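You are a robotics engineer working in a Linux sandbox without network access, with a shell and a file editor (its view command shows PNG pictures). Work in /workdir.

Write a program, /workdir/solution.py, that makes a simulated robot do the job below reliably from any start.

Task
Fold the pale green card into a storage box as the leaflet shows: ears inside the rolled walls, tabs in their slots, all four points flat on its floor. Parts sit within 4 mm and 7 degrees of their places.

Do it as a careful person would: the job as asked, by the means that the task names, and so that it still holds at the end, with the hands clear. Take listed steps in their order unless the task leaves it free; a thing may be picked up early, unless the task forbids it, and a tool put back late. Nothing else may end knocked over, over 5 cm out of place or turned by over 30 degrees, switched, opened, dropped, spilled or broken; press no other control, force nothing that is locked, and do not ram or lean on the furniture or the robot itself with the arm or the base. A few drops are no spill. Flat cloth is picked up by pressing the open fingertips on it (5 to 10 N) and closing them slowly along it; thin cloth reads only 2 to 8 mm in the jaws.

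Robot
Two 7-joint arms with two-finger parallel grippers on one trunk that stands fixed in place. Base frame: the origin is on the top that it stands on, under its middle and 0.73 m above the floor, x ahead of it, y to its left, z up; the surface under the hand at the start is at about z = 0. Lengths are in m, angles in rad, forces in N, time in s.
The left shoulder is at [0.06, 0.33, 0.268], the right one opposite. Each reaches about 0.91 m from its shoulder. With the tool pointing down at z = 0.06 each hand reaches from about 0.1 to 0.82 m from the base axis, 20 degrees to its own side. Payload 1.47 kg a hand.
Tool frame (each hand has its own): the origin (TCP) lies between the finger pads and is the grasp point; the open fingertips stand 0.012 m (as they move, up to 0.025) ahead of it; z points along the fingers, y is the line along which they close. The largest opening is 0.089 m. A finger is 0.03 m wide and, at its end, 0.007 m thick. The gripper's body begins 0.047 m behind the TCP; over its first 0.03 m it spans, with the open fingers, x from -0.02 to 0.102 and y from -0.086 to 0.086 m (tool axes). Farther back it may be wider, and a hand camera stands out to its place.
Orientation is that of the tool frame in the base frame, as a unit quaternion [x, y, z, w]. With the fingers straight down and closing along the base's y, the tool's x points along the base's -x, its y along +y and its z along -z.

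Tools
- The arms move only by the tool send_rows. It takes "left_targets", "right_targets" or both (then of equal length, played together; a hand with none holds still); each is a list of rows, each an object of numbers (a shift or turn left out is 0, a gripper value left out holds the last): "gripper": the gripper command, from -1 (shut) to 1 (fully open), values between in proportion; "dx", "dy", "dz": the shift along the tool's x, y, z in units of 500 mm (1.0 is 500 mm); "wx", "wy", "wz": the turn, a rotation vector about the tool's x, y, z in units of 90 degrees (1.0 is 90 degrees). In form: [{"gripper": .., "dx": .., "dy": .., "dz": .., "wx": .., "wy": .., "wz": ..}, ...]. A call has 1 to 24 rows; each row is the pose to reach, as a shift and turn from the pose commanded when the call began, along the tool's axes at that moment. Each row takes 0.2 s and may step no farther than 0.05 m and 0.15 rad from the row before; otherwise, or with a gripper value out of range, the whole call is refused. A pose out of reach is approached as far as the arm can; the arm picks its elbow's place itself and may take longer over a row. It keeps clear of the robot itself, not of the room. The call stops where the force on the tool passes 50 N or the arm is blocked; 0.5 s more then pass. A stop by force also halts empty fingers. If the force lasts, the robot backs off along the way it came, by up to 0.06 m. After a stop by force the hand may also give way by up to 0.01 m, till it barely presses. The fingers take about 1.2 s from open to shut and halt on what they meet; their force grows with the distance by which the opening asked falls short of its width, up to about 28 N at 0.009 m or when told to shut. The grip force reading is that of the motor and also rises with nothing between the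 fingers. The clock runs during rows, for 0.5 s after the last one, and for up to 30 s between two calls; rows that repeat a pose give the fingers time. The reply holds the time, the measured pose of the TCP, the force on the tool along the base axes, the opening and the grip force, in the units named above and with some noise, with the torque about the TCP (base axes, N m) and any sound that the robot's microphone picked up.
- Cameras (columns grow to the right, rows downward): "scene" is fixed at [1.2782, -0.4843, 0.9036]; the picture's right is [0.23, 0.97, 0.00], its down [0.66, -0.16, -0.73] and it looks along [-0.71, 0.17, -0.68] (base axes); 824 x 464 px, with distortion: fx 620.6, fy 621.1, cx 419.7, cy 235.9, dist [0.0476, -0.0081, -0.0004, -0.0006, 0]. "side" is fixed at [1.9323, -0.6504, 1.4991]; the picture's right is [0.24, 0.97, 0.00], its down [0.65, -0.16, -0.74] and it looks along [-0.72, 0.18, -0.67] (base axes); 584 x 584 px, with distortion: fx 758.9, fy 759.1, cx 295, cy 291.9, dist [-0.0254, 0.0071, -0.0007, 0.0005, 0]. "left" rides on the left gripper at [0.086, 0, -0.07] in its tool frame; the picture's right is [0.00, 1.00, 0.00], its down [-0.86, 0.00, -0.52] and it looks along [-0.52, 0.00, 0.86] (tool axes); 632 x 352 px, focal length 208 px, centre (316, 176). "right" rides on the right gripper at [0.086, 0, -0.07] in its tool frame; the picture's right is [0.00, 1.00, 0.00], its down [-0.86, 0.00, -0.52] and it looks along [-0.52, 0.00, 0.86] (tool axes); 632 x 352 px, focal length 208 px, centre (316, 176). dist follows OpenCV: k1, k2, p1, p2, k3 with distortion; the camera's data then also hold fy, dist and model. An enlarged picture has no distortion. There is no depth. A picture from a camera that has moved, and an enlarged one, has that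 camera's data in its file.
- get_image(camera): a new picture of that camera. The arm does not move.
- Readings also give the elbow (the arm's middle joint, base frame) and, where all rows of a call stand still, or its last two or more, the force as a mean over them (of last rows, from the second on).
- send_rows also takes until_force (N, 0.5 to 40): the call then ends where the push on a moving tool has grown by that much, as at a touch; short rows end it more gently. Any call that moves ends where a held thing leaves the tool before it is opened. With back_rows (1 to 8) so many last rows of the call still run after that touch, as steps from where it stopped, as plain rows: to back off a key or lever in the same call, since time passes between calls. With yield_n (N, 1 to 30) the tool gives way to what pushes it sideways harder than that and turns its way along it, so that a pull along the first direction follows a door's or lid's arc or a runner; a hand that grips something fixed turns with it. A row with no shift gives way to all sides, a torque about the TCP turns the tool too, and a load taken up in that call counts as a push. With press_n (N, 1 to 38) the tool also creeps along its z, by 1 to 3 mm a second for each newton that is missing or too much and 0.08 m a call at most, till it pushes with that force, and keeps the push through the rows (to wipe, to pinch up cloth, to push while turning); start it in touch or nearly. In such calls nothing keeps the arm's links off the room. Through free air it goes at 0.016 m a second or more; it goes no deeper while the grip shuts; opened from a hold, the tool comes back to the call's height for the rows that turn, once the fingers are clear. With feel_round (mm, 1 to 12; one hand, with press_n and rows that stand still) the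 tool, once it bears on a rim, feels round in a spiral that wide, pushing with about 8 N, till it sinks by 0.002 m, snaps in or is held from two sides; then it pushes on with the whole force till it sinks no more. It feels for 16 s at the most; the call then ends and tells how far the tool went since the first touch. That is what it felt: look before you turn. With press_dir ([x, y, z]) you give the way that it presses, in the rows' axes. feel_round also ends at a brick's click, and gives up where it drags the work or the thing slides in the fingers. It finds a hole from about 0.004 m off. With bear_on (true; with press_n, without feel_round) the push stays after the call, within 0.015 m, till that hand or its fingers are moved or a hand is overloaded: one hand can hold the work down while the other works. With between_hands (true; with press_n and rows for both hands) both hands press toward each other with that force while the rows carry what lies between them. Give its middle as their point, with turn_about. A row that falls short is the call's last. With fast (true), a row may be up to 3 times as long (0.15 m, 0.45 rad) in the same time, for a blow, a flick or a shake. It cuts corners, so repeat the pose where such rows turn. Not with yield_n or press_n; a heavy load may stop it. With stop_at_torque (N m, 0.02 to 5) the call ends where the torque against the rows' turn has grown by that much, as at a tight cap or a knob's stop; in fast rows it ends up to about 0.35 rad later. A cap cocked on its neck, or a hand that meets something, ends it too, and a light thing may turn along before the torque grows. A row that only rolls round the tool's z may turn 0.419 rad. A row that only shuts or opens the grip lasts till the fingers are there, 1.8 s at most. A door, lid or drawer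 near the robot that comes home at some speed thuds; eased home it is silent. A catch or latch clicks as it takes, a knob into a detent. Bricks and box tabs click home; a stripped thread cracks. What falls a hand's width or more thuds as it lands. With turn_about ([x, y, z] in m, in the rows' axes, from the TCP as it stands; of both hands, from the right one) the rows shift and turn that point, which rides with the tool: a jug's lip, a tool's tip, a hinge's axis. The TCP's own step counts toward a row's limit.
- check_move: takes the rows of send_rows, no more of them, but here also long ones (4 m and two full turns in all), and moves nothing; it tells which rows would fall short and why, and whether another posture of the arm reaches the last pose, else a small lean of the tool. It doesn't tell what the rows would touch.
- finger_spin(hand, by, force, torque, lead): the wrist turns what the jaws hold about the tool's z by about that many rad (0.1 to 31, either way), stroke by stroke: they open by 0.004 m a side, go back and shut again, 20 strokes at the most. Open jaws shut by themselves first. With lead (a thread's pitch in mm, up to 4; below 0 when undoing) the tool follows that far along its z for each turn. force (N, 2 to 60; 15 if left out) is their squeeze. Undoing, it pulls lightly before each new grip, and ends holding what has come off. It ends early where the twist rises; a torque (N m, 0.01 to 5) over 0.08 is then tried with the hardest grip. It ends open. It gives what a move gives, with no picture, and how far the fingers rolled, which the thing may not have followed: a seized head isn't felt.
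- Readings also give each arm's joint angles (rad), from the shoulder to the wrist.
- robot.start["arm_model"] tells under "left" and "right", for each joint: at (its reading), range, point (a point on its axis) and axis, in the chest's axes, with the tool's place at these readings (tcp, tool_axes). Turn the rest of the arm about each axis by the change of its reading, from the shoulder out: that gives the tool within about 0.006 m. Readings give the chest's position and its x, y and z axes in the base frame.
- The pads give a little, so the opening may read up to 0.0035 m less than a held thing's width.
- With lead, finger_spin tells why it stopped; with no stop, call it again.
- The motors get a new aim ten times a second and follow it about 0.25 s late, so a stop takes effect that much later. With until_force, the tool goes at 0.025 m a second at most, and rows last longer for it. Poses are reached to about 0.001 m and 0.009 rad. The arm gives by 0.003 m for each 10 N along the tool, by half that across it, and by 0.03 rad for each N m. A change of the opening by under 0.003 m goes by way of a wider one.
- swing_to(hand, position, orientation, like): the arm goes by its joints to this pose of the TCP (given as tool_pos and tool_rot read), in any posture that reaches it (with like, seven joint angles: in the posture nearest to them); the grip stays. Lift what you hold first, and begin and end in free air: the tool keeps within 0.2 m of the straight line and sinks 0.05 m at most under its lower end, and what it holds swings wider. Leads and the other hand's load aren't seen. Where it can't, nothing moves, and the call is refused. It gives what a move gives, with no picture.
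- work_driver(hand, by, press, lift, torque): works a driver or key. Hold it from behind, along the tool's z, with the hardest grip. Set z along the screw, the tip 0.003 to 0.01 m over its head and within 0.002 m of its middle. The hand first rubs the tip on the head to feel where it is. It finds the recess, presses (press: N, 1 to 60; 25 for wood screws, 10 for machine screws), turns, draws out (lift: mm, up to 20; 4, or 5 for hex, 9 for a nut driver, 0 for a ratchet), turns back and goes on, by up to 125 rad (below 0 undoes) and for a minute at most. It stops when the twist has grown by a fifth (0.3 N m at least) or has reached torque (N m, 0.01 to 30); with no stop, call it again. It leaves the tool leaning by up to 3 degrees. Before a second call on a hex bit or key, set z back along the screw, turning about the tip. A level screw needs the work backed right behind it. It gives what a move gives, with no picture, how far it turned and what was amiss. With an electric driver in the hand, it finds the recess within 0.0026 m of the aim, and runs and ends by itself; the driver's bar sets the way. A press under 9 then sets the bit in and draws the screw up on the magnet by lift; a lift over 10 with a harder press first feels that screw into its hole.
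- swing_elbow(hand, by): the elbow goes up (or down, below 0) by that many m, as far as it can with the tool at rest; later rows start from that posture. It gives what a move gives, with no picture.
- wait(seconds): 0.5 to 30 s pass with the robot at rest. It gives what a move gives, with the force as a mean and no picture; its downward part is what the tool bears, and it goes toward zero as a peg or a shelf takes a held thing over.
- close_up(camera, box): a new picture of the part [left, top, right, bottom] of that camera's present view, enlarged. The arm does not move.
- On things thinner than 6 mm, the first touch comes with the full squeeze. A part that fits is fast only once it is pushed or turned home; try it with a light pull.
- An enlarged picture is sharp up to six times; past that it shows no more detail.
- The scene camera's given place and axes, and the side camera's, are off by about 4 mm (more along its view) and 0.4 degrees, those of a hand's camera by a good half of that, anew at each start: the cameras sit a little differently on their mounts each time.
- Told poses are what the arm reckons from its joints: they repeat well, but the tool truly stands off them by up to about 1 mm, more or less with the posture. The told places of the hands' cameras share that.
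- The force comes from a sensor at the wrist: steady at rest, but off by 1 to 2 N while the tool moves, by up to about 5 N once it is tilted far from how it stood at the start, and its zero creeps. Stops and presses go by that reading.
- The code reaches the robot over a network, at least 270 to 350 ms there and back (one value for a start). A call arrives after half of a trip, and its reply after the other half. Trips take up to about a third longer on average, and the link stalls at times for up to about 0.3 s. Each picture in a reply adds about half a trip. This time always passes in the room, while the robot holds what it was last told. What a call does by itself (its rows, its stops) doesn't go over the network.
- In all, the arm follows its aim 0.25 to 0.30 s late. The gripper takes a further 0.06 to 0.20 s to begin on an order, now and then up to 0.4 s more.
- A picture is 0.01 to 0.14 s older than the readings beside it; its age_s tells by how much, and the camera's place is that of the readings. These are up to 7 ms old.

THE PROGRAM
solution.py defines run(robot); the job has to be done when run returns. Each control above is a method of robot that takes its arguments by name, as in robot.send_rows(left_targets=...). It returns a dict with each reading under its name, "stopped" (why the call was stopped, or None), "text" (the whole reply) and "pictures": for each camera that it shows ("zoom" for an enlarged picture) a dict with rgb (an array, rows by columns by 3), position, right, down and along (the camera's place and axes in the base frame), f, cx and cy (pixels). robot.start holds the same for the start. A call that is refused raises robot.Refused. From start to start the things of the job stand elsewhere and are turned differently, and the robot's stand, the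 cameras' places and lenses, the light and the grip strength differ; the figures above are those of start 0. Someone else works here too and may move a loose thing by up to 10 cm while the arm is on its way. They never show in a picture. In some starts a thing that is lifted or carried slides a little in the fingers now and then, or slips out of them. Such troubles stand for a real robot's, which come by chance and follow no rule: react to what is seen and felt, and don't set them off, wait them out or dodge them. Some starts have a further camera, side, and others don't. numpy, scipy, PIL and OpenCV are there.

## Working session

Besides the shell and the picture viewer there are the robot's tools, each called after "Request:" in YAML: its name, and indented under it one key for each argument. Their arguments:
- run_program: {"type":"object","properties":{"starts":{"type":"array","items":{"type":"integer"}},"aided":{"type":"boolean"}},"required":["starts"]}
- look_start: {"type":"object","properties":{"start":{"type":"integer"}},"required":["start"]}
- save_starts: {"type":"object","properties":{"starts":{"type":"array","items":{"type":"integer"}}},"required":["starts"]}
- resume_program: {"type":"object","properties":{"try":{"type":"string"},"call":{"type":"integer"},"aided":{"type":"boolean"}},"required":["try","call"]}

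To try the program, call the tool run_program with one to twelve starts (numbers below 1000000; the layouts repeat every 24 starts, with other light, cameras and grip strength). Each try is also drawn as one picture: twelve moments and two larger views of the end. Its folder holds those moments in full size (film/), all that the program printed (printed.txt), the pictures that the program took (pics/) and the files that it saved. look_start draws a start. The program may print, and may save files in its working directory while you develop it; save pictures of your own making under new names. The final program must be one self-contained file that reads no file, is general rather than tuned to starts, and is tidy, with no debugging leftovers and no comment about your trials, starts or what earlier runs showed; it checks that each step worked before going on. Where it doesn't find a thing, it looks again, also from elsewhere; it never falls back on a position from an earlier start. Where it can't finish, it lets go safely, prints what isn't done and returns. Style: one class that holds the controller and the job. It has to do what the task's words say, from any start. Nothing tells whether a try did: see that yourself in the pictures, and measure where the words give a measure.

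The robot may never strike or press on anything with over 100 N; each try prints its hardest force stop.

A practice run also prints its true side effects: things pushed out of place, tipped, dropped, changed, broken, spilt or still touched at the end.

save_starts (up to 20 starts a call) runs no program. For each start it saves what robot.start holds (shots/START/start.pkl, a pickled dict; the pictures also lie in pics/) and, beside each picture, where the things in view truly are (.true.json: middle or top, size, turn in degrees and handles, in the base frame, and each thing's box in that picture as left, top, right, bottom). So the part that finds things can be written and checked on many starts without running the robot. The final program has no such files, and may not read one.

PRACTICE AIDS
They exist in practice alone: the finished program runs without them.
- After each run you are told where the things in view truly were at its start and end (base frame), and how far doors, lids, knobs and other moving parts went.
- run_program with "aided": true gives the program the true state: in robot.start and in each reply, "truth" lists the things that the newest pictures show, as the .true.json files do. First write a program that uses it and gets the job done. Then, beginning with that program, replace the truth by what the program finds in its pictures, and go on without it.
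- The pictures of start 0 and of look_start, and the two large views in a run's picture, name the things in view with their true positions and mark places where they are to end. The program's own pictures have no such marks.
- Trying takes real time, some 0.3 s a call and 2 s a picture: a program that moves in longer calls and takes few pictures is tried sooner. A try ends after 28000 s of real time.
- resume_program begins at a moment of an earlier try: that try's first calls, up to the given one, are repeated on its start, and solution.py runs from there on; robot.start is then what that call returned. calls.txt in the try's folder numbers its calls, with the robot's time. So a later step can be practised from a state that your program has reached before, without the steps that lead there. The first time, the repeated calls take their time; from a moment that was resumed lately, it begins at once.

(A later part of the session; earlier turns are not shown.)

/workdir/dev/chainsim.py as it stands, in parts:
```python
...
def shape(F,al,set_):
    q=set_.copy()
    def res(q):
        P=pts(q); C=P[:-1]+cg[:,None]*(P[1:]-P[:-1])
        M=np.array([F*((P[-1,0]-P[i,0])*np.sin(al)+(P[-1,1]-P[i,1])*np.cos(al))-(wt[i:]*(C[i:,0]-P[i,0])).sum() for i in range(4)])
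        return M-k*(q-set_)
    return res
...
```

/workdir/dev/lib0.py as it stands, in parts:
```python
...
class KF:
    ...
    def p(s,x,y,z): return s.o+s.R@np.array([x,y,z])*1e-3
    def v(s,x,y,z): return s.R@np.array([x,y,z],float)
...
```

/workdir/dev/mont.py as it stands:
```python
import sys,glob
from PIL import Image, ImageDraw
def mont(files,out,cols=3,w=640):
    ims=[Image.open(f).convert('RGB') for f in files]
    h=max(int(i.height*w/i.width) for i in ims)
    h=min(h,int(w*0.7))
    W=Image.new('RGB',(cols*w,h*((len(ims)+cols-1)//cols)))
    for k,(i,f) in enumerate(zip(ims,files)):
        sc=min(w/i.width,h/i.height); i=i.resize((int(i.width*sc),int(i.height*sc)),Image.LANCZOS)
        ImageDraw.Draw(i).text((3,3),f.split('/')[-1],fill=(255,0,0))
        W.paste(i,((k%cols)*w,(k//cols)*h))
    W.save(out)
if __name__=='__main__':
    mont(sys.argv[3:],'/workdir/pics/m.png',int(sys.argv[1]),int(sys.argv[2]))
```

```bash
cd /workdir
python3 - <<'EOF'
import json,pickle,glob,numpy as np
from scipy.spatial.transform import Rotation as R
np.set_printoptions(precision=3,suppress=True,linewidth=200)
for s in range(24):
    st=pickle.load(open(f'shots/{s}/start.pkl','rb'))
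    T={}
    for f in glob.glob(f'shots/{s}/pics/*.true.json'):
        d=json.load(open(f))
        for t in (d if isinstance(d,list) else d.get('things',d)): T[t['name']]=t
    B=T['storage box board']; L=T.get('storage box leaflet'); C=T.get('pale green storage box')
    a=np.radians(B['yaw']); M=np.array([[np.cos(a),np.sin(a)],[-np.sin(a),np.cos(a)]]); f=lambda p:M@(np.array(p[:2])-B['centre'][:2])
    near='right' if C['centre'][1]<0 else 'left'; far='left' if near=='right' else 'right'
    sh={'left':[.06,.33],'right':[.06,-.33]}
    print(s,B['yaw'],B['size'] if s==0 else '', 'card',f(C['centre']),round((C['yaw']-B['yaw'])%360),'leaf',f(L['centre']) if L else None,round((L['yaw']-B['yaw'])%360) if L else None,'near',f(sh[near]),'far',f(sh[far]),'tools',f(st[near+'_tool_pos']),round(st[near+'_tool_pos'][2],2),f(st[far+'_tool_pos']),round(st[far+'_tool_pos'][2],2),'J7',st[near+'_joint angles'][6],st[far+'_joint angles'][6],list(st['pictures']), [k for k in T if 'storage' not in k])
st=pickle.load(open('shots/0/start.pkl','rb'))
for h in ('left','right'):
    m=st['arm_model'][h]; print(h,np.array(m['point']),np.array(m['axis']),np.array(m['range']),m['tool_axes'])
print({k:(v if k!='rgb' else v.shape) for k,v in st['pictures']['left'].items()}); print({k:(v if k!='rgb' else v.shape) for k,v in st['pictures']['scene'].items()}); print(st.keys())
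EOF
```

```text
0 136.0 [0.48, 0.535, 0.009] card [ 0.001 -0.083] 45 leaf [-0.002  0.166] 0 near [0.323 0.236] far [ 0.782 -0.239] tools [0.144 0.14 ] 0.25 [ 0.24  -0.256] 0.24 J7 2.435 -2.384 ['scene', 'right', 'left', 'side'] []
1 -136.0  card [ 0.    -0.082] 45 leaf None None near [ 0.307 -0.232] far [0.766 0.243] tools [-0.056 -0.113] 0.32 [0.274 0.209] 0.33 J7 2.583 -2.3 ['scene', 'right', 'left', 'side'] []
2 133.0  card [ 0.    -0.082] 45 leaf [-0.001  0.166] 0 near [0.31  0.247] far [ 0.792 -0.203] tools [-0.03   0.056] 0.31 [ 0.27  -0.266] 0.32 J7 2.553 -2.414 ['scene', 'right', 'left', 'side'] []
3 133.0  card [ 0.001 -0.083] 45 leaf [-0.002  0.166] 0 near [0.321 0.246] far [ 0.804 -0.204] tools [-0.025  0.174] 0.35 [ 0.261 -0.246] 0.22 J7 2.419 -2.361 ['scene', 'right', 'left', 'side'] []
4 -138.0  card [ 0.    -0.082] 45 leaf [0.001 0.166] 0 near [ 0.338 -0.215] far [0.779 0.275] tools [ 0.074 -0.08 ] 0.34 [0.281 0.213] 0.28 J7 2.695 -2.281 ['scene', 'right', 'left', 'side'] []
5 134.0  card [ 0.001 -0.083] 45 leaf [-0.001  0.166] 0 near [0.322 0.253] far [ 0.797 -0.205] tools [0.006 0.173] 0.35 [ 0.297 -0.18 ] 0.3 J7 2.405 -2.278 ['scene', 'right', 'left', 'side'] []
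6 138.0  card [ 0.001 -0.083] 45 leaf [-0.     0.166] 0 near [0.335 0.225] far [ 0.776 -0.266] tools [0.15  0.127] 0.26 [ 0.255 -0.289] 0.32 J7 2.412 -2.426 ['scene', 'right', 'left', 'side'] []
7 139.0  card [ 0.001 -0.082] 45 leaf [-0.     0.167] 0 near [0.336 0.227] far [ 0.769 -0.271] tools [-0.063  0.084] 0.31 [ 0.223 -0.256] 0.24 J7 2.59 -2.37 ['scene', 'right', 'left', 'side'] []
8 137.0  card [ 0.001 -0.083] 45 leaf [-0.001  0.166] 0 near [0.339 0.236] far [ 0.789 -0.247] tools [0.037 0.067] 0.3 [ 0.3   -0.206] 0.28 J7 2.616 -2.302 ['scene', 'right', 'left', 'side'] []
9 -132.0  card [-0.001 -0.083] 45 leaf [-0.     0.166] 0 near [ 0.347 -0.25 ] far [0.837 0.191] tools [-0.008 -0.063] 0.27 [0.283 0.23 ] 0.27 J7 2.562 -2.358 ['scene', 'right', 'left', 'side'] []
10 -136.0  card [ 0.    -0.082] 45 leaf [-0.001  0.166] 0 near [ 0.309 -0.23 ] far [0.767 0.245] tools [-0.051 -0.139] 0.31 [0.196 0.306] 0.26 J7 2.552 -2.414 ['scene', 'right', 'left', 'side'] []
11 136.0  card [-0.001 -0.083] 45 leaf [-0.001  0.166] 0 near [0.307 0.231] far [ 0.765 -0.244] tools [-0.035  0.075] 0.26 [ 0.221 -0.258] 0.25 J7 2.587 -2.374 ['scene', 'right', 'left', 'side'] []
12 136.0  card [ 0.001 -0.083] 45 leaf [-0.001  0.166] 0 near [0.328 0.25 ] far [ 0.786 -0.225] tools [-0.039  0.104] 0.27 [ 0.255 -0.256] 0.25 J7 2.499 -2.386 ['scene', 'right', 'left', 'side'] []
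13 -138.0  card [ 0.    -0.082] 45 leaf None None near [ 0.33  -0.226] far [0.771 0.265] tools [ 0.103 -0.145] 0.3 [0.26  0.182] 0.34 J7 2.396 -2.238 ['scene', 'right', 'left', 'side'] []
14 137.0  card [-0.001 -0.083] 45 leaf [0.001 0.166] 0 near [0.331 0.249] far [ 0.781 -0.234] tools [-0.054  0.106] 0.27 [ 0.253 -0.257] 0.28 J7 2.546 -2.407 ['scene', 'right', 'left', 'side'] []
15 136.0  card [ 0.001 -0.083] 45 leaf [-0.001  0.166] 0 near [0.326 0.243] far [ 0.784 -0.232] tools [-0.009  0.08 ] 0.25 [ 0.263 -0.271] 0.34 J7 2.536 -2.419 ['scene', 'right', 'left', 'side'] []
16 -133.0  card [ 0.061 -0.127] 137 leaf [0.    0.167] 0 near [ 0.314 -0.256] far [0.796 0.194] tools [-0.042 -0.136] 0.28 [0.228 0.205] 0.28 J7 2.581 -2.325 ['scene', 'right', 'left', 'side'] []
17 134.0  card [ 0.001 -0.083] 45 leaf [-0.     0.165] 0 near [0.362 0.273] far [ 0.837 -0.186] tools [0.029 0.183] 0.35 [ 0.297 -0.222] 0.34 J7 2.419 -2.388 ['scene', 'right', 'left', 'side'] []
18 137.0  card [-0.    -0.082] 45 leaf [0.001 0.166] 0 near [0.34  0.241] far [ 0.79  -0.241] tools [-0.016  0.184] 0.34 [ 0.236 -0.235] 0.25 J7 2.442 -2.381 ['scene', 'right', 'left', 'side'] []
19 -134.0  card [-0.001 -0.083] 45 leaf [0.001 0.166] 0 near [ 0.302 -0.217] far [0.777 0.242] tools [-0.028 -0.098] 0.35 [0.202 0.235] 0.3 J7 2.532 -2.311 ['scene', 'right', 'left', 'side'] []
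20 139.0  card [-0.    -0.082] 45 leaf [-0.     0.167] 0 near [0.335 0.22 ] far [ 0.768 -0.278] tools [-0.051  0.075] 0.31 [ 0.21  -0.244] 0.22 J7 2.571 -2.342 ['scene', 'right', 'left', 'side'] []
21 132.0  card [-0.001 -0.083] 45 leaf [0.001 0.166] 0 near [0.334 0.251] far [ 0.824 -0.19 ] tools [-0.04   0.123] 0.35 [ 0.29 -0.25] 0.32 J7 2.468 -2.389 ['scene', 'right', 'left', 'side'] []
22 135.0  card [ 0.03  -0.122] 222 leaf [0.001 0.166] 0 near [0.339 0.269] far [ 0.805 -0.197] tools [-0.021  0.163] 0.3 [ 0.268 -0.228] 0.28 J7 2.454 -2.389 ['scene', 'right', 'left', 'side'] []Traceback (most recent call last):
  File "<stdin>", line 10, in <module>
KeyError: 'storage box board'
```

```bash
cd /workdir; python3 - <<'EOF'
import json,pickle,glob,numpy as np
np.set_printoptions(precision=3,suppress=True,linewidth=200)
st=pickle.load(open('shots/0/start.pkl','rb'))
for h in ('left','right'):
    m=st['arm_model'][h]; print(h,m['at'],'\n',np.array(m['point']).tolist(),'\n',np.array(m['axis']).tolist(),'\n',np.array(m['range']).tolist(),m['tool_axes'])
print({k:(v if k!='rgb' else v.shape) for k,v in st['pictures']['left'].items()}); print({k:(v if k!='rgb' else v.shape) for k,v in st['pictures']['scene'].items()}); print(st.keys())
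for s in range(24):
    st=pickle.load(open(f'shots/{s}/start.pkl','rb'))
    print(s,[(k,v['rgb'].shape[:2],round(v['f']),v.get('dist')) for k,v in st['pictures'].items() if k in('left','right')],st['chest position']) if s%6==0 else 0
EOF
grep -n "" runs/045_start1/printed.txt | head -3; python3 dev/mont.py 2 900 runs/045_start1/pics/$(ls runs/045_start1/pics | grep png | tail -1) runs/005_start2/pics/$(ls runs/005_start2/pics | grep -E "(left|right).png" | tail -1)
```

```text
left [0.61139, 0.23265, 0.1405, 1.70711, -0.03491, 1.20515, -2.38325] 
 [[0.06, 0.33, 0.0], [0.06, 0.33, 0.0], [0.1153, 0.2912, 0.2851], [0.1525, 0.2562, 0.2732], [0.4062, 0.0186, 0.2227], [0.4062, 0.0186, 0.2227], [0.4612, -0.0337, 0.1257]] 
 [[0.0, 0.0, -1.0], [0.5739, 0.8189, 0.0], [-0.1888, 0.1323, -0.9731], [0.6798, 0.7327, -0.0323], [-0.6764, 0.6434, 0.3583], [0.6893, 0.7245, 0.0004], [0.0003, -0.0008, 1.0]] 
 [[-3.05433, 3.05433], [-2.02458, 2.05949], [-3.05433, 3.05433], [-0.05236, 3.15905], [-3.05433, 3.05433], [-1.65806, 3.10669], [-3.05433, 3.05433]] [[-1.0, 0.0023, 0.0003], [0.0023, 1.0, 0.0008], [-0.0003, 0.0008, -1.0]]
right [-0.8676, -1.12068, 0.38659, 2.70456, 0.34697, 1.52961, 2.43404] 
 [[0.06, -0.33, 0.0], [0.06, -0.33, 0.0], [-0.1106, -0.1288, 0.1275], [-0.0818, -0.1321, 0.1713], [0.1977, -0.3364, 0.23], [0.1977, -0.3364, 0.23], [0.2555, -0.3857, 0.133]] 
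 [[0.0, 0.0, 1.0], [0.7628, 0.6466, 0.0], [-0.5822, 0.6868, 0.4351], [0.6005, 0.724, -0.3394], [0.7595, -0.6492, -0.0412], [0.6498, 0.7601, 0.0004], [0.0002, 0.0004, -1.0]] 
 [[-3.05433, 3.05433], [-2.02458, 2.05949], [-3.05433, 3.05433], [-0.05236, 3.15905], [-3.05433, 3.05433], [-1.65806, 3.10669], [-3.05433, 3.05433]] [[-1.0, -0.0003, -0.0002], [-0.0003, 1.0, 0.0004], [0.0002, 0.0004, -1.0]]
{'position': array([ 0.375, -0.032,  0.314]), 'right': array([0.002, 1.   , 0.001]), 'down': array([ 0.856, -0.002,  0.517]), 'along': array([ 0.517, -0.001, -0.856]), 'f': 208.4, 'cx': 316.0, 'cy': 176.0, 'age_s': 0.039, 'rgb': (352, 632, 3)}
{'position': array([ 1.278, -0.484,  0.904]), 'right': array([0.231, 0.973, 0.   ]), 'down': array([ 0.661, -0.157, -0.734]), 'along': array([-0.714,  0.169, -0.679]), 'f': 620.6, 'cx': 419.7, 'cy': 235.9, 'fy': 621.1, 'dist': array([ 0.048, -0.008, -0.   , -0.001,  0.   ]), 'model': 'radial', 'age_s': 0.032, 'rgb': (464, 824, 3)}
dict_keys(['stopped', 'text', 'time_s', 'left_tool_pos', 'left_tool_rot', 'left_force', 'left_moment', 'left_opening', 'left_gripper_force', 'left_joint angles', 'left_elbow', 'right_tool_pos', 'right_tool_rot', 'right_force', 'right_moment', 'right_opening', 'right_gripper_force', 'right_joint angles', 'right_elbow', 'chest position', 'chest axes', 'pictures', 'arm_model'])
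0 [('right', (352, 632), 208, None), ('left', (352, 632), 208, None)] [0.0001, -0.0001, 0.268]
6 [('right', (352, 632), 208, None), ('left', (352, 632), 208, None)] [0.0, -0.0001, 0.268]
12 [('right', (352, 632), 208, None), ('left', (352, 632), 208, None)] [-0.0001, -0.0001, 0.2681]
18 [('right', (352, 632), 208, None), ('left', (352, 632), 208, None)] [-0.0001, -0.0, 0.2678]
1:[1]  right t=18.4 err=[0. 0. 0.] F=[-1.3, -2.2, 11.9] o=0.0
2:dz -0.1999999999999988
3:[6] near {} {'centre': [0.385, 0.436, 0.01], 'yaw': -91.0, 'tilt': 0}
```

View /workdir/pics/m.png

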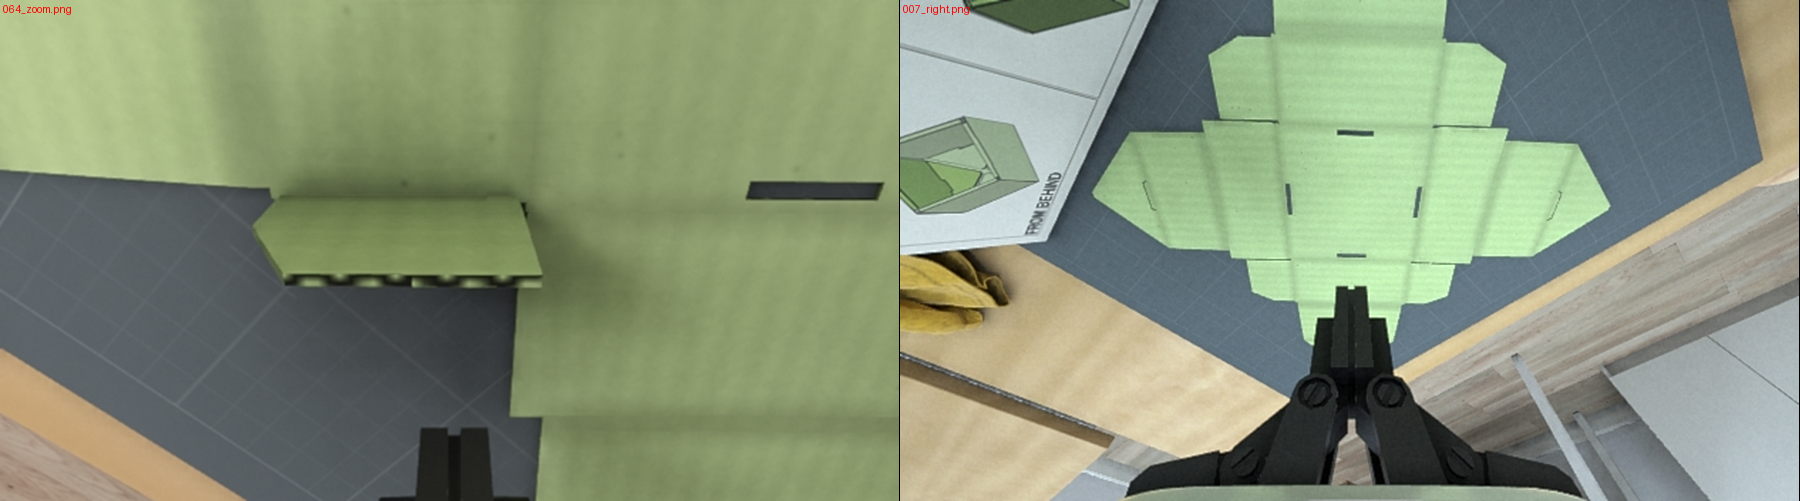

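```bash
cd /workdir; cat dev/e12.py; ls runs/005_start2/pics | head -30; cat runs/005_start2/pics/007_right.json; grep -n "click" -r runs/039_start1/printed.txt; ls runs/*/pics/*_left.png runs/*/pics/*_right.png | grep -v "/000_" | head -40
```

```text
def run(robot):
    b=Bot(robot); W='left'
    B=KF([0.442,0.377],D(-136))
    top(b,W,[0.385,0.436,0]); K=pose(b); print(K.o,np.degrees(K.ang),B.inv(K.o))
    # slot drag
    t=D(25); R=frame(K.v(-np.sin(t),0,-np.cos(t)),K.v(1,0,0))
    P=lambda x,y,z:(K.p(x,y,z)-R[:,2]*0.0244-R[:,0]*0.015,R,-1)
    path=[P(45,0,150),P(45,0,10),P(45,0,-1),P(90,40,-1)]
    F=begin(b,W,path); Q=lambda *a:(P(*a)[0],R@F,-1)
    b.mv(W,[Q(44,0,120)]*5+[Q(44,0,9)]); b.mv(W,[Q(44,0,-4)],until_force=1.5,step=0.001)
    z=(b.cmd[W][0]-Q(44,0,0)[0])[2]*1e3; print('z',z)
    b.mv(W,[Q(44,0,z-1.2),Q(56,0,z-1.5),Q(56,0,z-1.5)],step=0.002); b.show(W); b.hz(W,K.p(56,0,2),0.03); b.angles()
    b.mv(W,[Q(85,30,z-1.5),Q(85,30,z-1.5)],step=0.005); b.show(W); b.hz(W,K.p(85,30,2),0.03); b.angles()
    b.mv(W,[Q(85,30,120)])
    top(b,W,K.p(35,30,0)); K=pose(b); print(K.o,np.degrees(K.ang),B.inv(K.o))
000_left.json
000_left.png
000_right.json
000_right.png
000_scene.json
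000_scene.png
000_side.json
000_side.png
002_right.json
002_right.png
003_zoom.json
003_zoom.png
006_zoom.json
006_zoom.png
007_right.json
007_right.png
009_zoom.json
009_zoom.png
014_zoom.json
014_zoom.png
019_scene.json
019_scene.png
{"position": [0.426, -0.3318, 0.2303], "right": [-0.0009, 1.0, -0.0022], "down": [0.8561, 0.002, 0.5168], "along": [0.5168, -0.0014, -0.8561], "f": 208.4, "cx": 316.0, "cy": 176.0, "age_s": 0.042}1:<1> heard: click
runs/005_start2/pics/002_right.png
runs/005_start2/pics/007_right.png
runs/006_start2/pics/002_right.png
runs/011_start10/pics/023_left.png
runs/012_start1/pics/027_left.png
runs/016_start1/pics/002_left.png
runs/016_start1/pics/009_left.png
runs/016_start1/pics/012_left.png
runs/016_start1/pics/019_left.png
runs/016_start1/pics/022_left.png
runs/016_start1/pics/029_left.png
runs/016_start1/pics/032_left.png
runs/016_start1/pics/038_left.png
runs/016_start1/pics/040_left.png
runs/016_start1/pics/047_left.png
runs/016_start1/pics/049_left.png
runs/016_start1/pics/055_left.png
runs/016_start1/pics/057_left.png
runs/016_start1/pics/065_left.png
runs/016_start1/pics/067_left.png
runs/019_start1/pics/002_left.png
runs/020_start1/pics/018_left.png
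runs/020_start1/pics/026_left.png
runs/020_start1/pics/029_left.png
runs/020_start1/pics/031_left.png
runs/020_start1/pics/034_left.png
runs/021_start1/pics/019_left.png
runs/028_start1/pics/053_left.png
```

```bash
mkdir -p /workdir/src; cd /workdir/src; cat > a_head.py <<'EOF'
"""Fold the pale green card into a storage box.

The arm nearer the card does the folding, always at the same spot of the board, while the
other arm holds the card down. Each flap is creased, raised, rolled in and pressed till its
tab clicks; then the box is turned to bring the next flap to that spot. The eared flaps come
first. Card springs back, so every crease is bent well past the angle that it has to keep.

Lengths are in mm and angles in degrees. A flap's frame has its origin on the board under the
middle of the floor, x along the flap and z up. The board's frame has y toward the leaflet.
"""
import cv2
import numpy as np
from scipy.optimize import least_squares
from scipy.spatial.transform import Rotation

UP = np.array([0.0, 0.0, 1.0])

# The card. Flaps 0 and 2 have ears; a flap is a wall, a rim, an inner wall and a point.
FLOOR = 55.0
EARED_FLAP = ((50, 52.5, 52.5), (5, 50.5, 50.5), (47, 50.5, 47), (45, 47, 2))  # length, half widths
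PLAIN_FLAP = ((50, 56, 56), (5, 47.7, 47.7), (47, 47.7, 47), (45, 47, 2))
EAR_OUTLINE = ((2, 0), (48, 0), (48, 20), (38, 40), (2, 40))
EAR_CREASE, EAR_LENGTH = 52.5, 40.0
WALL_CREASE, RIM_CREASE, INNER_CREASE, POINT_CREASE, TIP = 55.0, 105.0, 110.0, 157.0, 202.0
WALL_MIDDLE, WALL_TOP = 52.5, 52.0

# Angles of a flap's wall, rim, inner wall and point.
FLAT, CREASED, ROLLED = (0, 0, 0, 0), (48, 17, 60, -52), (90, 90, 90, -90)

# The board, and the line across it where the leaflet stands.
BOARD_TOP, BOARD_HALF_WIDTH, BOARD_FRONT, LEAFLET_FOOT = 9.0, 240.0, -267.5, 70.0

# The robot.
FULL_OPENING, FINGER_HALF_WIDTH, CAMERA_OFFSET, CAMERA_HEIGHT = 88.8, 15.0, 86.0, 94.0
HOLDER_LEAN, HOLDING_FORCE, WRIST_RANGE, OVER_LEAFLET = 40.0, 11.0, 140.0, 340.0


def wrap(angle):
    return (angle + 180.0) % 360.0 - 180.0


def heading(angle):
    """The horizontal unit vector at this angle."""
    return np.array([np.cos(np.radians(angle)), np.sin(np.radians(angle)), 0.0])


def bearing(vector):
    return np.degrees(np.arctan2(vector[1], vector[0]))


def rotation(degrees):
    return Rotation.from_rotvec(degrees, degrees=True).as_matrix()


def rotation_vector(matrix):
    return Rotation.from_matrix(matrix).as_rotvec(degrees=True)


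def to_base(frame, points):
    """Points of a frame (x, y, yaw) that lies on the board, in the base frame."""
    axes = np.array([heading(frame[2]), heading(frame[2] + 90), UP])
    return np.asarray(points, float) @ axes + [frame[0], frame[1], BOARD_TOP]


def to_frame(frame, points):
    axes = np.array([heading(frame[2]), heading(frame[2] + 90), UP])
    return (np.asarray(points, float) - [frame[0], frame[1], BOARD_TOP]) @ axes.T


def flap_frame(card, flap):
    return np.array([card[0], card[1], card[2] + 90 * flap])


def around(crease, angle, radius):
    """Distance and height of a point that swings round a crease of the flat card."""
    x, z, _ = radius * heading(angle)
    return crease + x, 1 + z


def card_panels(card, folds):
    """The corners of each panel, 2 mm thick, in the base frame."""
    def slab(frame, outline, normal):
        return to_base(frame, np.vstack([outline + normal, outline - normal]))

    square = np.array([(-FLOOR, -FLOOR, 1), (FLOOR, -FLOOR, 1), (FLOOR, FLOOR, 1), (-FLOOR, FLOOR, 1)])
    panels, across = [slab(card, square, UP)], np.array([0.0, 1.0, 0.0])
    for flap, angles in enumerate(folds):
        frame, start = flap_frame(card, flap), np.array([WALL_CREASE, 0, 1])
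        slopes = [heading(a)[[0, 2, 1]] for a in np.cumsum(angles[:4])]
        normals = [np.array([-slope[2], 0, slope[0]]) for slope in slopes]
        for side, ear in zip((-1, 1), angles[4:] if flap % 2 == 0 else ()):
            cos, sin, _ = heading(ear)
            out = side * cos * across + sin * normals[0]
            outline = start + side * EAR_CREASE * across + np.array(EAR_OUTLINE) @ [slopes[0], out]
            panels.append(slab(frame, outline, cos * normals[0] - side * sin * across))
        for (length, near, far), slope, normal in zip(PLAIN_FLAP if flap % 2 else EARED_FLAP, slopes, normals):
            end = start + length * slope
            outline = np.array([start - near * across, end - far * across, end + far * across, start + near * across])
            panels.append(slab(frame, outline, normal))
            start = end
    return panels


def finger_reach(opening):
    """How far the fingertips stand ahead of the TCP."""
    return np.sqrt(55.0 ** 2 - (opening / 2 - 9.0) ** 2) - 29.9


def tool_axes(camera, lean=(0, 0, 0)):
    """Fingers down with the camera toward this bearing, then leant by a rotation vector."""
    return rotation(lean) @ np.column_stack([heading(camera), heading(camera - 90), -UP])


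def tool_pose(frame, tip, camera, opening=0.0, lean=0.0, lean_toward=0.0):
    """TCP, axes and opening that put the middle of the fingertips at a point of a frame."""
    axes = tool_axes(frame[2] + camera, lean * heading(frame[2] + lean_toward + 90))
    return to_base(frame, tip) - axes[:, 2] * finger_reach(opening), axes, opening


def pad_pose(frame, pad, x, z, camera, opening):
    """The pose with the end of the outer (pad 1) or inner (pad -1) finger's pad at x, z."""
    return tool_pose(frame, (x - pad * opening / 2, 0, z), camera, opening)


def project(view, points, mount=np.zeros(6)):
    """Pixels of base-frame points; mount is the shift and turn of the camera on its mount."""
    axes = np.array([view['right'], view['down'], view['along']])
    local = (points - 1000 * np.asarray(view['position'])) @ axes.T
    local = local + np.cross(np.radians(mount[3:]), local) + mount[:3]
    x, y = np.moveaxis(np.clip(local[..., :2] / np.maximum(local[..., 2:], 5.0), -3, 3), -1, 0)
    k1, k2, p1, p2, k3 = view.get('dist', np.zeros(5))
    r2 = np.minimum(x * x + y * y, 1.0)
    scale = 1 + r2 * (k1 + r2 * (k2 + r2 * k3))
    u = x * scale + 2 * p1 * x * y + p2 * (r2 + 2 * x * x)
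    v = y * scale + 2 * p2 * x * y + p1 * (r2 + 2 * y * y)
    return np.stack([view['f'] * u + view['cx'], view.get('fy', view['f']) * v + view['cy']], -1) - 0.5


def sample(image, pixels):
    pixels = pixels.astype(np.float32)
    return cv2.remap(image, pixels[..., 0], pixels[..., 1], cv2.INTER_LINEAR)


def fill(shape, outlines):
    """A mask of the convex hulls of these sets of pixels."""
    mask = np.zeros(shape, np.uint8)
    for outline in outlines:
        cv2.fillConvexPoly(mask, cv2.convexHull(np.round(outline * 16).astype(np.int32)), 1, shift=4)
    return mask


def classify(view):
    """The view with maps of its greenness and of what looks like card, board and paper."""
    rgb = np.asarray(view['rgb'], np.float32)
    green = rgb @ np.float32([-0.75, 1, -0.25])
    r, g, b = np.moveaxis(cv2.GaussianBlur(rgb, (0, 0), 1), -1, 0)
    card = (g - 0.75 * r - 0.25 * b > 0.1 * g + 3) & (g > 1.08 * b)
    bright = np.percentile(g, 90)
    board = (b > 1.05 * r) & (g > 0.16 * bright) & (g < 0.7 * bright) & ~card
    paper = (g > 0.6 * bright) & (abs(r - b) < 0.17 * g) & ~card
    return dict(view, green=green, card=card, board=board, paper=paper)


EOF
cat > /workdir/dev/tcls.py <<'EOF'
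import sys,pickle; sys.path.insert(0,'/workdir/src')
from a_head import *
from PIL import Image
rows=[]
for s in map(int,sys.argv[1:]):
    st=pickle.load(open(f'/workdir/shots/{s}/start.pkl','rb')); row=[]
    for k in ('scene','left','right'):
        v=classify(st['pictures'][k]); im=v['rgb'].copy()
        o=im//2; o[v['card']]=(0,255,0); o[v['board']]=(0,0,255); o[v['paper']]=(255,255,255)
        row+= [cv2.resize(im,(320,180)),cv2.resize(o,(320,180))]
    rows.append(np.hstack(row))
Image.fromarray(np.vstack(rows)).save('/workdir/pics/m.png')
EOF
cd /workdir; python3 dev/tcls.py 0 1 4 7 9 13 16 19
```

```text
(no output)
```

View /workdir/pics/m.png

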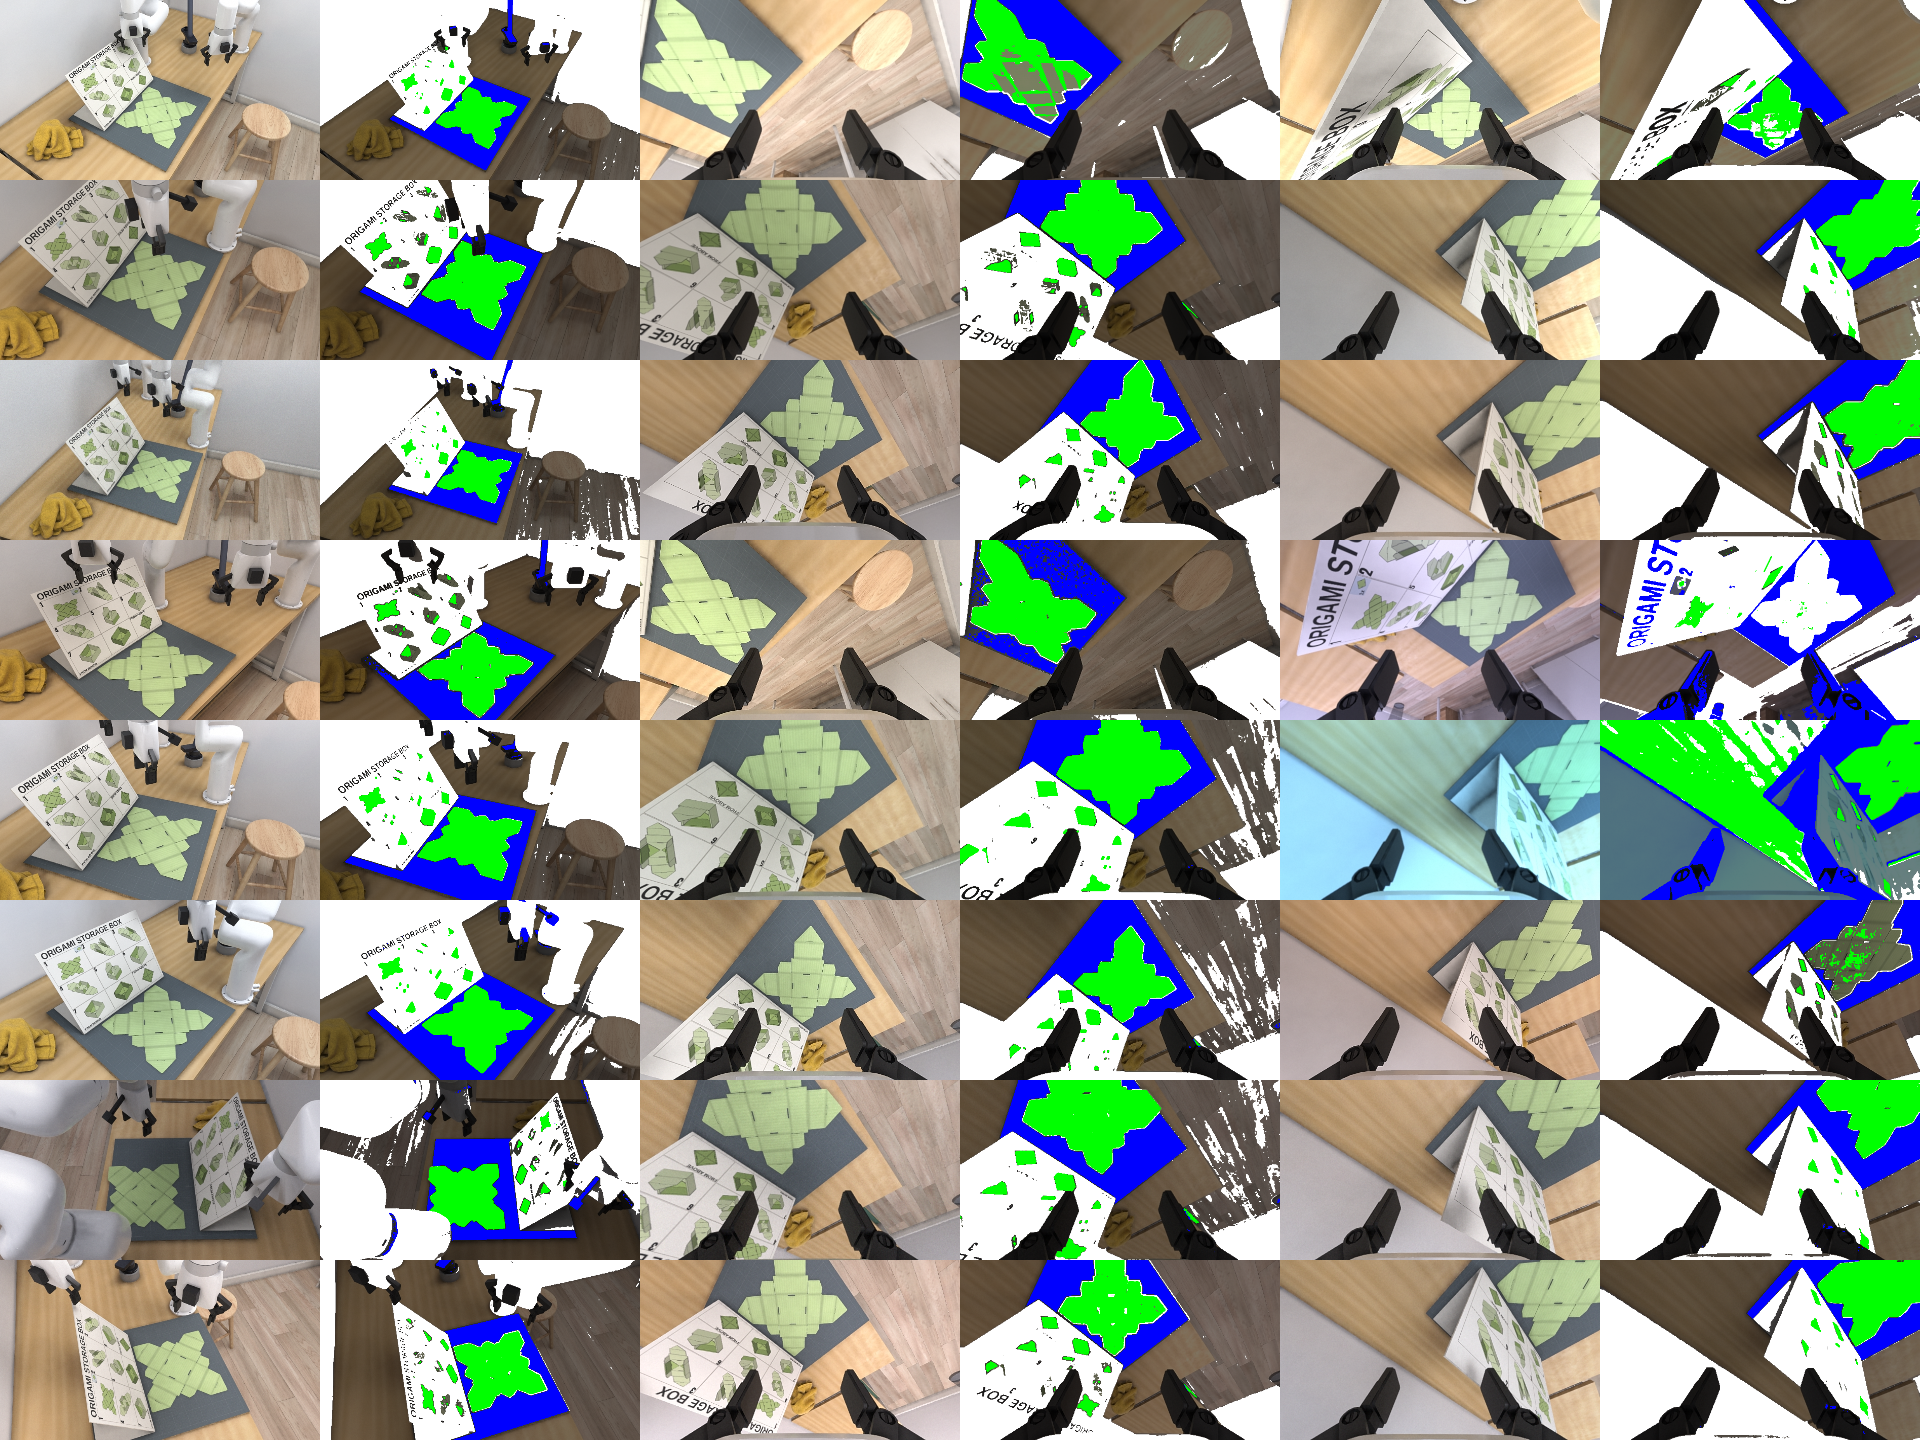

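```bash
cd /workdir; python3 - <<'EOF'
s=open('src/a_head.py').read()
i=s.index('def classify(view):')
s=s[:i]+'''def classify(view):
    """The view with maps of greenness, yellowness and of what looks like card and board.

    Wood, board and paper are all about equally green by this measure, so the bulk of the
    picture gives its zero whatever the camera's colour cast.
    """
    r, g, b = np.moveaxis(np.asarray(view['rgb'], np.float32) + 4, -1, 0)
    neutral = r ** 0.6 * b ** 0.4
    green = g - neutral * np.percentile(cv2.blur(g / neutral, (5, 5)), 35)
    light, yellow = cv2.blur(g, (3, 3)), cv2.blur(np.log(r / b), (3, 3))
    bright = np.percentile(light, 90)
    card = (cv2.blur(green, (3, 3)) > 0.06 * light + 2) & (yellow < 0.9) & (light > 0.2 * bright)
    board = (light > 0.22 * bright) & (light < 0.66 * bright) & (yellow < np.median(yellow)) & ~card
    return dict(view, green=green, yellow=yellow, card=card, board=board)


'''
open('src/a_head.py','w').write(s)
EOF
cat > dev/shots.py <<'EOF'
import json,glob,pickle,numpy as np
def load(s):
    st=pickle.load(open(f'/workdir/shots/{s}/start.pkl','rb')); T={}
    for f in glob.glob(f'/workdir/shots/{s}/pics/*.true.json'):
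        d=json.load(open(f))
        for t in (d if isinstance(d,list) else d.get('things',d)): T[t['name']]=t
    fr=lambda t: None if t is None else np.array([t['centre'][0]*1e3,t['centre'][1]*1e3,t['yaw']])
    return st,fr(T.get('pale green storage box')),fr(T.get('storage box board'))
EOF
cat > dev/tcls.py <<'EOF'
import sys,pickle; sys.path[:0]=['/workdir/src','/workdir/dev']
from a_head import *
from shots import load
from PIL import Image
np.set_printoptions(precision=2,suppress=True,linewidth=200)
for s in range(24):
    st,C,B=load(s); out=[]
    if B is None or C is None: continue
    for k,v in st['pictures'].items():
        v=classify(v); H,W=v['card'].shape
        g=np.mgrid[-140:140:7,-40:40:7].reshape(2,-1).T
        def stat(P,key):
            uv=project(v,P); ok=(uv>2).all(1)&(uv<[W-3,H-3]).all(1); uv=uv[ok].astype(int)
            if len(uv)<20: return (-1,-1,-1)
            I=(uv[:,1],uv[:,0]); L=v['rgb'][...,1]
            return v[key][I].mean(),np.median(v['green'][I]/L[I]),np.median(L[I])/np.percentile(L,90)
        a=stat(to_base(C,np.c_[g,np.zeros(len(g))]),'card')
        g=np.r_[np.mgrid[175:235:7,-260:60:7].reshape(2,-1).T,np.mgrid[-235:-175:7,-260:60:7].reshape(2,-1).T]
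        c=stat(to_base(B,np.c_[g,np.zeros(len(g))]),'board')
        out.append(f'{k[:2]} {a[0]:.2f} {a[1]:.2f}|{c[0]:.2f} {c[1]:5.2f} {c[2]:.2f}')
    print(s,'   '.join(out))
rows=[]
for s in map(int,sys.argv[1:]):
    st=load(s)[0]; row=[]
    for k in ('scene','left','right'):
        v=classify(st['pictures'][k]); im=v['rgb'].copy()
        o=im//2; o[v['card']]=(0,255,0); o[v['board']]=(0,0,255)
        row+= [cv2.resize(im,(260,146)),cv2.resize(o,(260,146))]
    rows.append(np.hstack(row))
Image.fromarray(np.vstack(rows)).save('/workdir/pics/m.png')
EOF
python3 dev/tcls.py 0 7 9 13 16
```

```text
0 sc 1.00 0.19|0.92  0.04 0.50   ri 1.00 0.15|0.96  0.03 0.52   le 1.00 0.15|1.00  0.04 0.51   si 1.00 0.19|1.00  0.04 0.44
1 sc 0.99 0.19|0.98  0.04 0.46   ri 1.00 0.19|1.00  0.03 0.47   le 1.00 0.19|1.00  0.03 0.45   si 1.00 0.20|0.97  0.04 0.44
2 sc 1.00 0.19|0.93  0.03 0.47   ri 1.00 0.18|0.97  0.03 0.50   le 1.00 0.19|1.00  0.04 0.51   si 1.00 0.19|1.00  0.04 0.50
3 sc 1.00 0.19|1.00  0.03 0.44   ri 0.97 0.18|0.99  0.03 0.50   le 1.00 0.19|0.95  0.04 0.52   si 1.00 0.19|1.00  0.04 0.45
4 sc 1.00 0.19|0.96  0.04 0.50   ri 1.00 0.18|1.00  0.03 0.51   le 1.00 0.19|0.95  0.04 0.48   si 0.99 0.18|0.71  0.03 0.49
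5 sc 1.00 0.19|1.00  0.03 0.46   ri 1.00 0.19|0.97  0.03 0.52   le 0.99 0.19|0.93  0.04 0.50   si 1.00 0.18|0.99  0.03 0.47
6 sc 1.00 0.18|0.99  0.03 0.45   ri 1.00 0.17|1.00  0.03 0.50   le 1.00 0.18|1.00  0.04 0.53   si 1.00 0.19|0.98  0.04 0.45
7 sc 1.00 0.19|1.00  0.04 0.46   ri 1.00 0.19|1.00  0.03 0.49   le 1.00 0.19|0.95  0.04 0.50   si 1.00 0.19|1.00  0.04 0.45
8 sc 1.00 0.18|1.00  0.03 0.48   ri 1.00 0.18|1.00  0.03 0.48   le 0.99 0.18|0.91  0.04 0.50   si 1.00 0.19|1.00  0.04 0.49
9 sc 1.00 0.19|1.00  0.04 0.48   ri 1.00 0.17|1.00  0.03 0.51   le 1.00 0.18|1.00  0.03 0.49   si 1.00 0.19|1.00  0.04 0.48
10 sc 1.00 0.19|1.00  0.04 0.45   ri 1.00 0.19|1.00  0.04 0.49   le 1.00 0.19|1.00  0.04 0.43   si 1.00 0.19|0.93  0.04 0.44
11 sc 1.00 0.19|1.00  0.04 0.46   ri 0.99 0.18|1.00  0.03 0.48   le 1.00 0.19|0.90  0.04 0.52   si 1.00 0.19|0.96  0.04 0.46
12 sc 1.00 0.18|1.00  0.04 0.46   ri 1.00 0.18|1.00  0.03 0.48   le 1.00 0.13|0.99  0.04 0.52   si 1.00 0.19|0.94  0.04 0.46
13 sc 1.00 0.19|1.00  0.04 0.46   ri 1.00 0.19|0.98  0.04 0.51   le 1.00 0.19|0.99  0.03 0.49   si 1.00 0.19|1.00  0.04 0.48
14 sc 1.00 0.19|1.00  0.04 0.46   ri 0.96 0.18|1.00  0.03 0.49   le 1.00 0.19|0.99  0.04 0.52   si 1.00 0.19|1.00  0.04 0.46
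15 sc 1.00 0.19|0.92  0.05 0.47   ri 1.00 0.18|0.95  0.03 0.48   le 1.00 0.19|1.00  0.04 0.51   si 1.00 0.19|0.97  0.04 0.47
16 sc 0.93 0.21|0.75  0.04 0.34   ri 1.00 0.18|0.92  0.03 0.47   le 1.00 0.18|0.88  0.03 0.45   si 1.00 0.19|0.62  0.04 0.50
17 sc 1.00 0.19|1.00  0.04 0.44   ri 1.00 0.17|1.00  0.03 0.52   le 1.00 0.18|1.00  0.04 0.52   si 1.00 0.19|1.00  0.04 0.48
18 sc 1.00 0.13|0.97  0.04 0.48   ri 0.95 0.17|1.00  0.03 0.52   le 1.00 0.18|0.95  0.04 0.51   si 1.00 0.19|0.95  0.04 0.46
19 sc 1.00 0.19|0.98  0.03 0.49   ri 1.00 0.18|1.00  0.03 0.48   le 1.00 0.19|1.00  0.03 0.47   si 1.00 0.19|0.96  0.04 0.48
20 sc 1.00 0.19|0.98  0.04 0.45   ri 1.00 0.17|1.00  0.03 0.50   le 1.00 0.18|0.93  0.04 0.51   si 1.00 0.19|0.96  0.04 0.45
21 sc 1.00 0.19|0.98  0.04 0.46   ri 1.00 0.18|1.00  0.03 0.48   le 1.00 0.19|1.00  0.04 0.53   si 1.00 0.19|0.97  0.04 0.44
22 sc 1.00 0.19|0.92  0.04 0.48   ri 0.84 0.18|0.99  0.03 0.50   le 0.98 0.19|0.91  0.04 0.50   si 1.00 0.19|0.99  0.04 0.45
```

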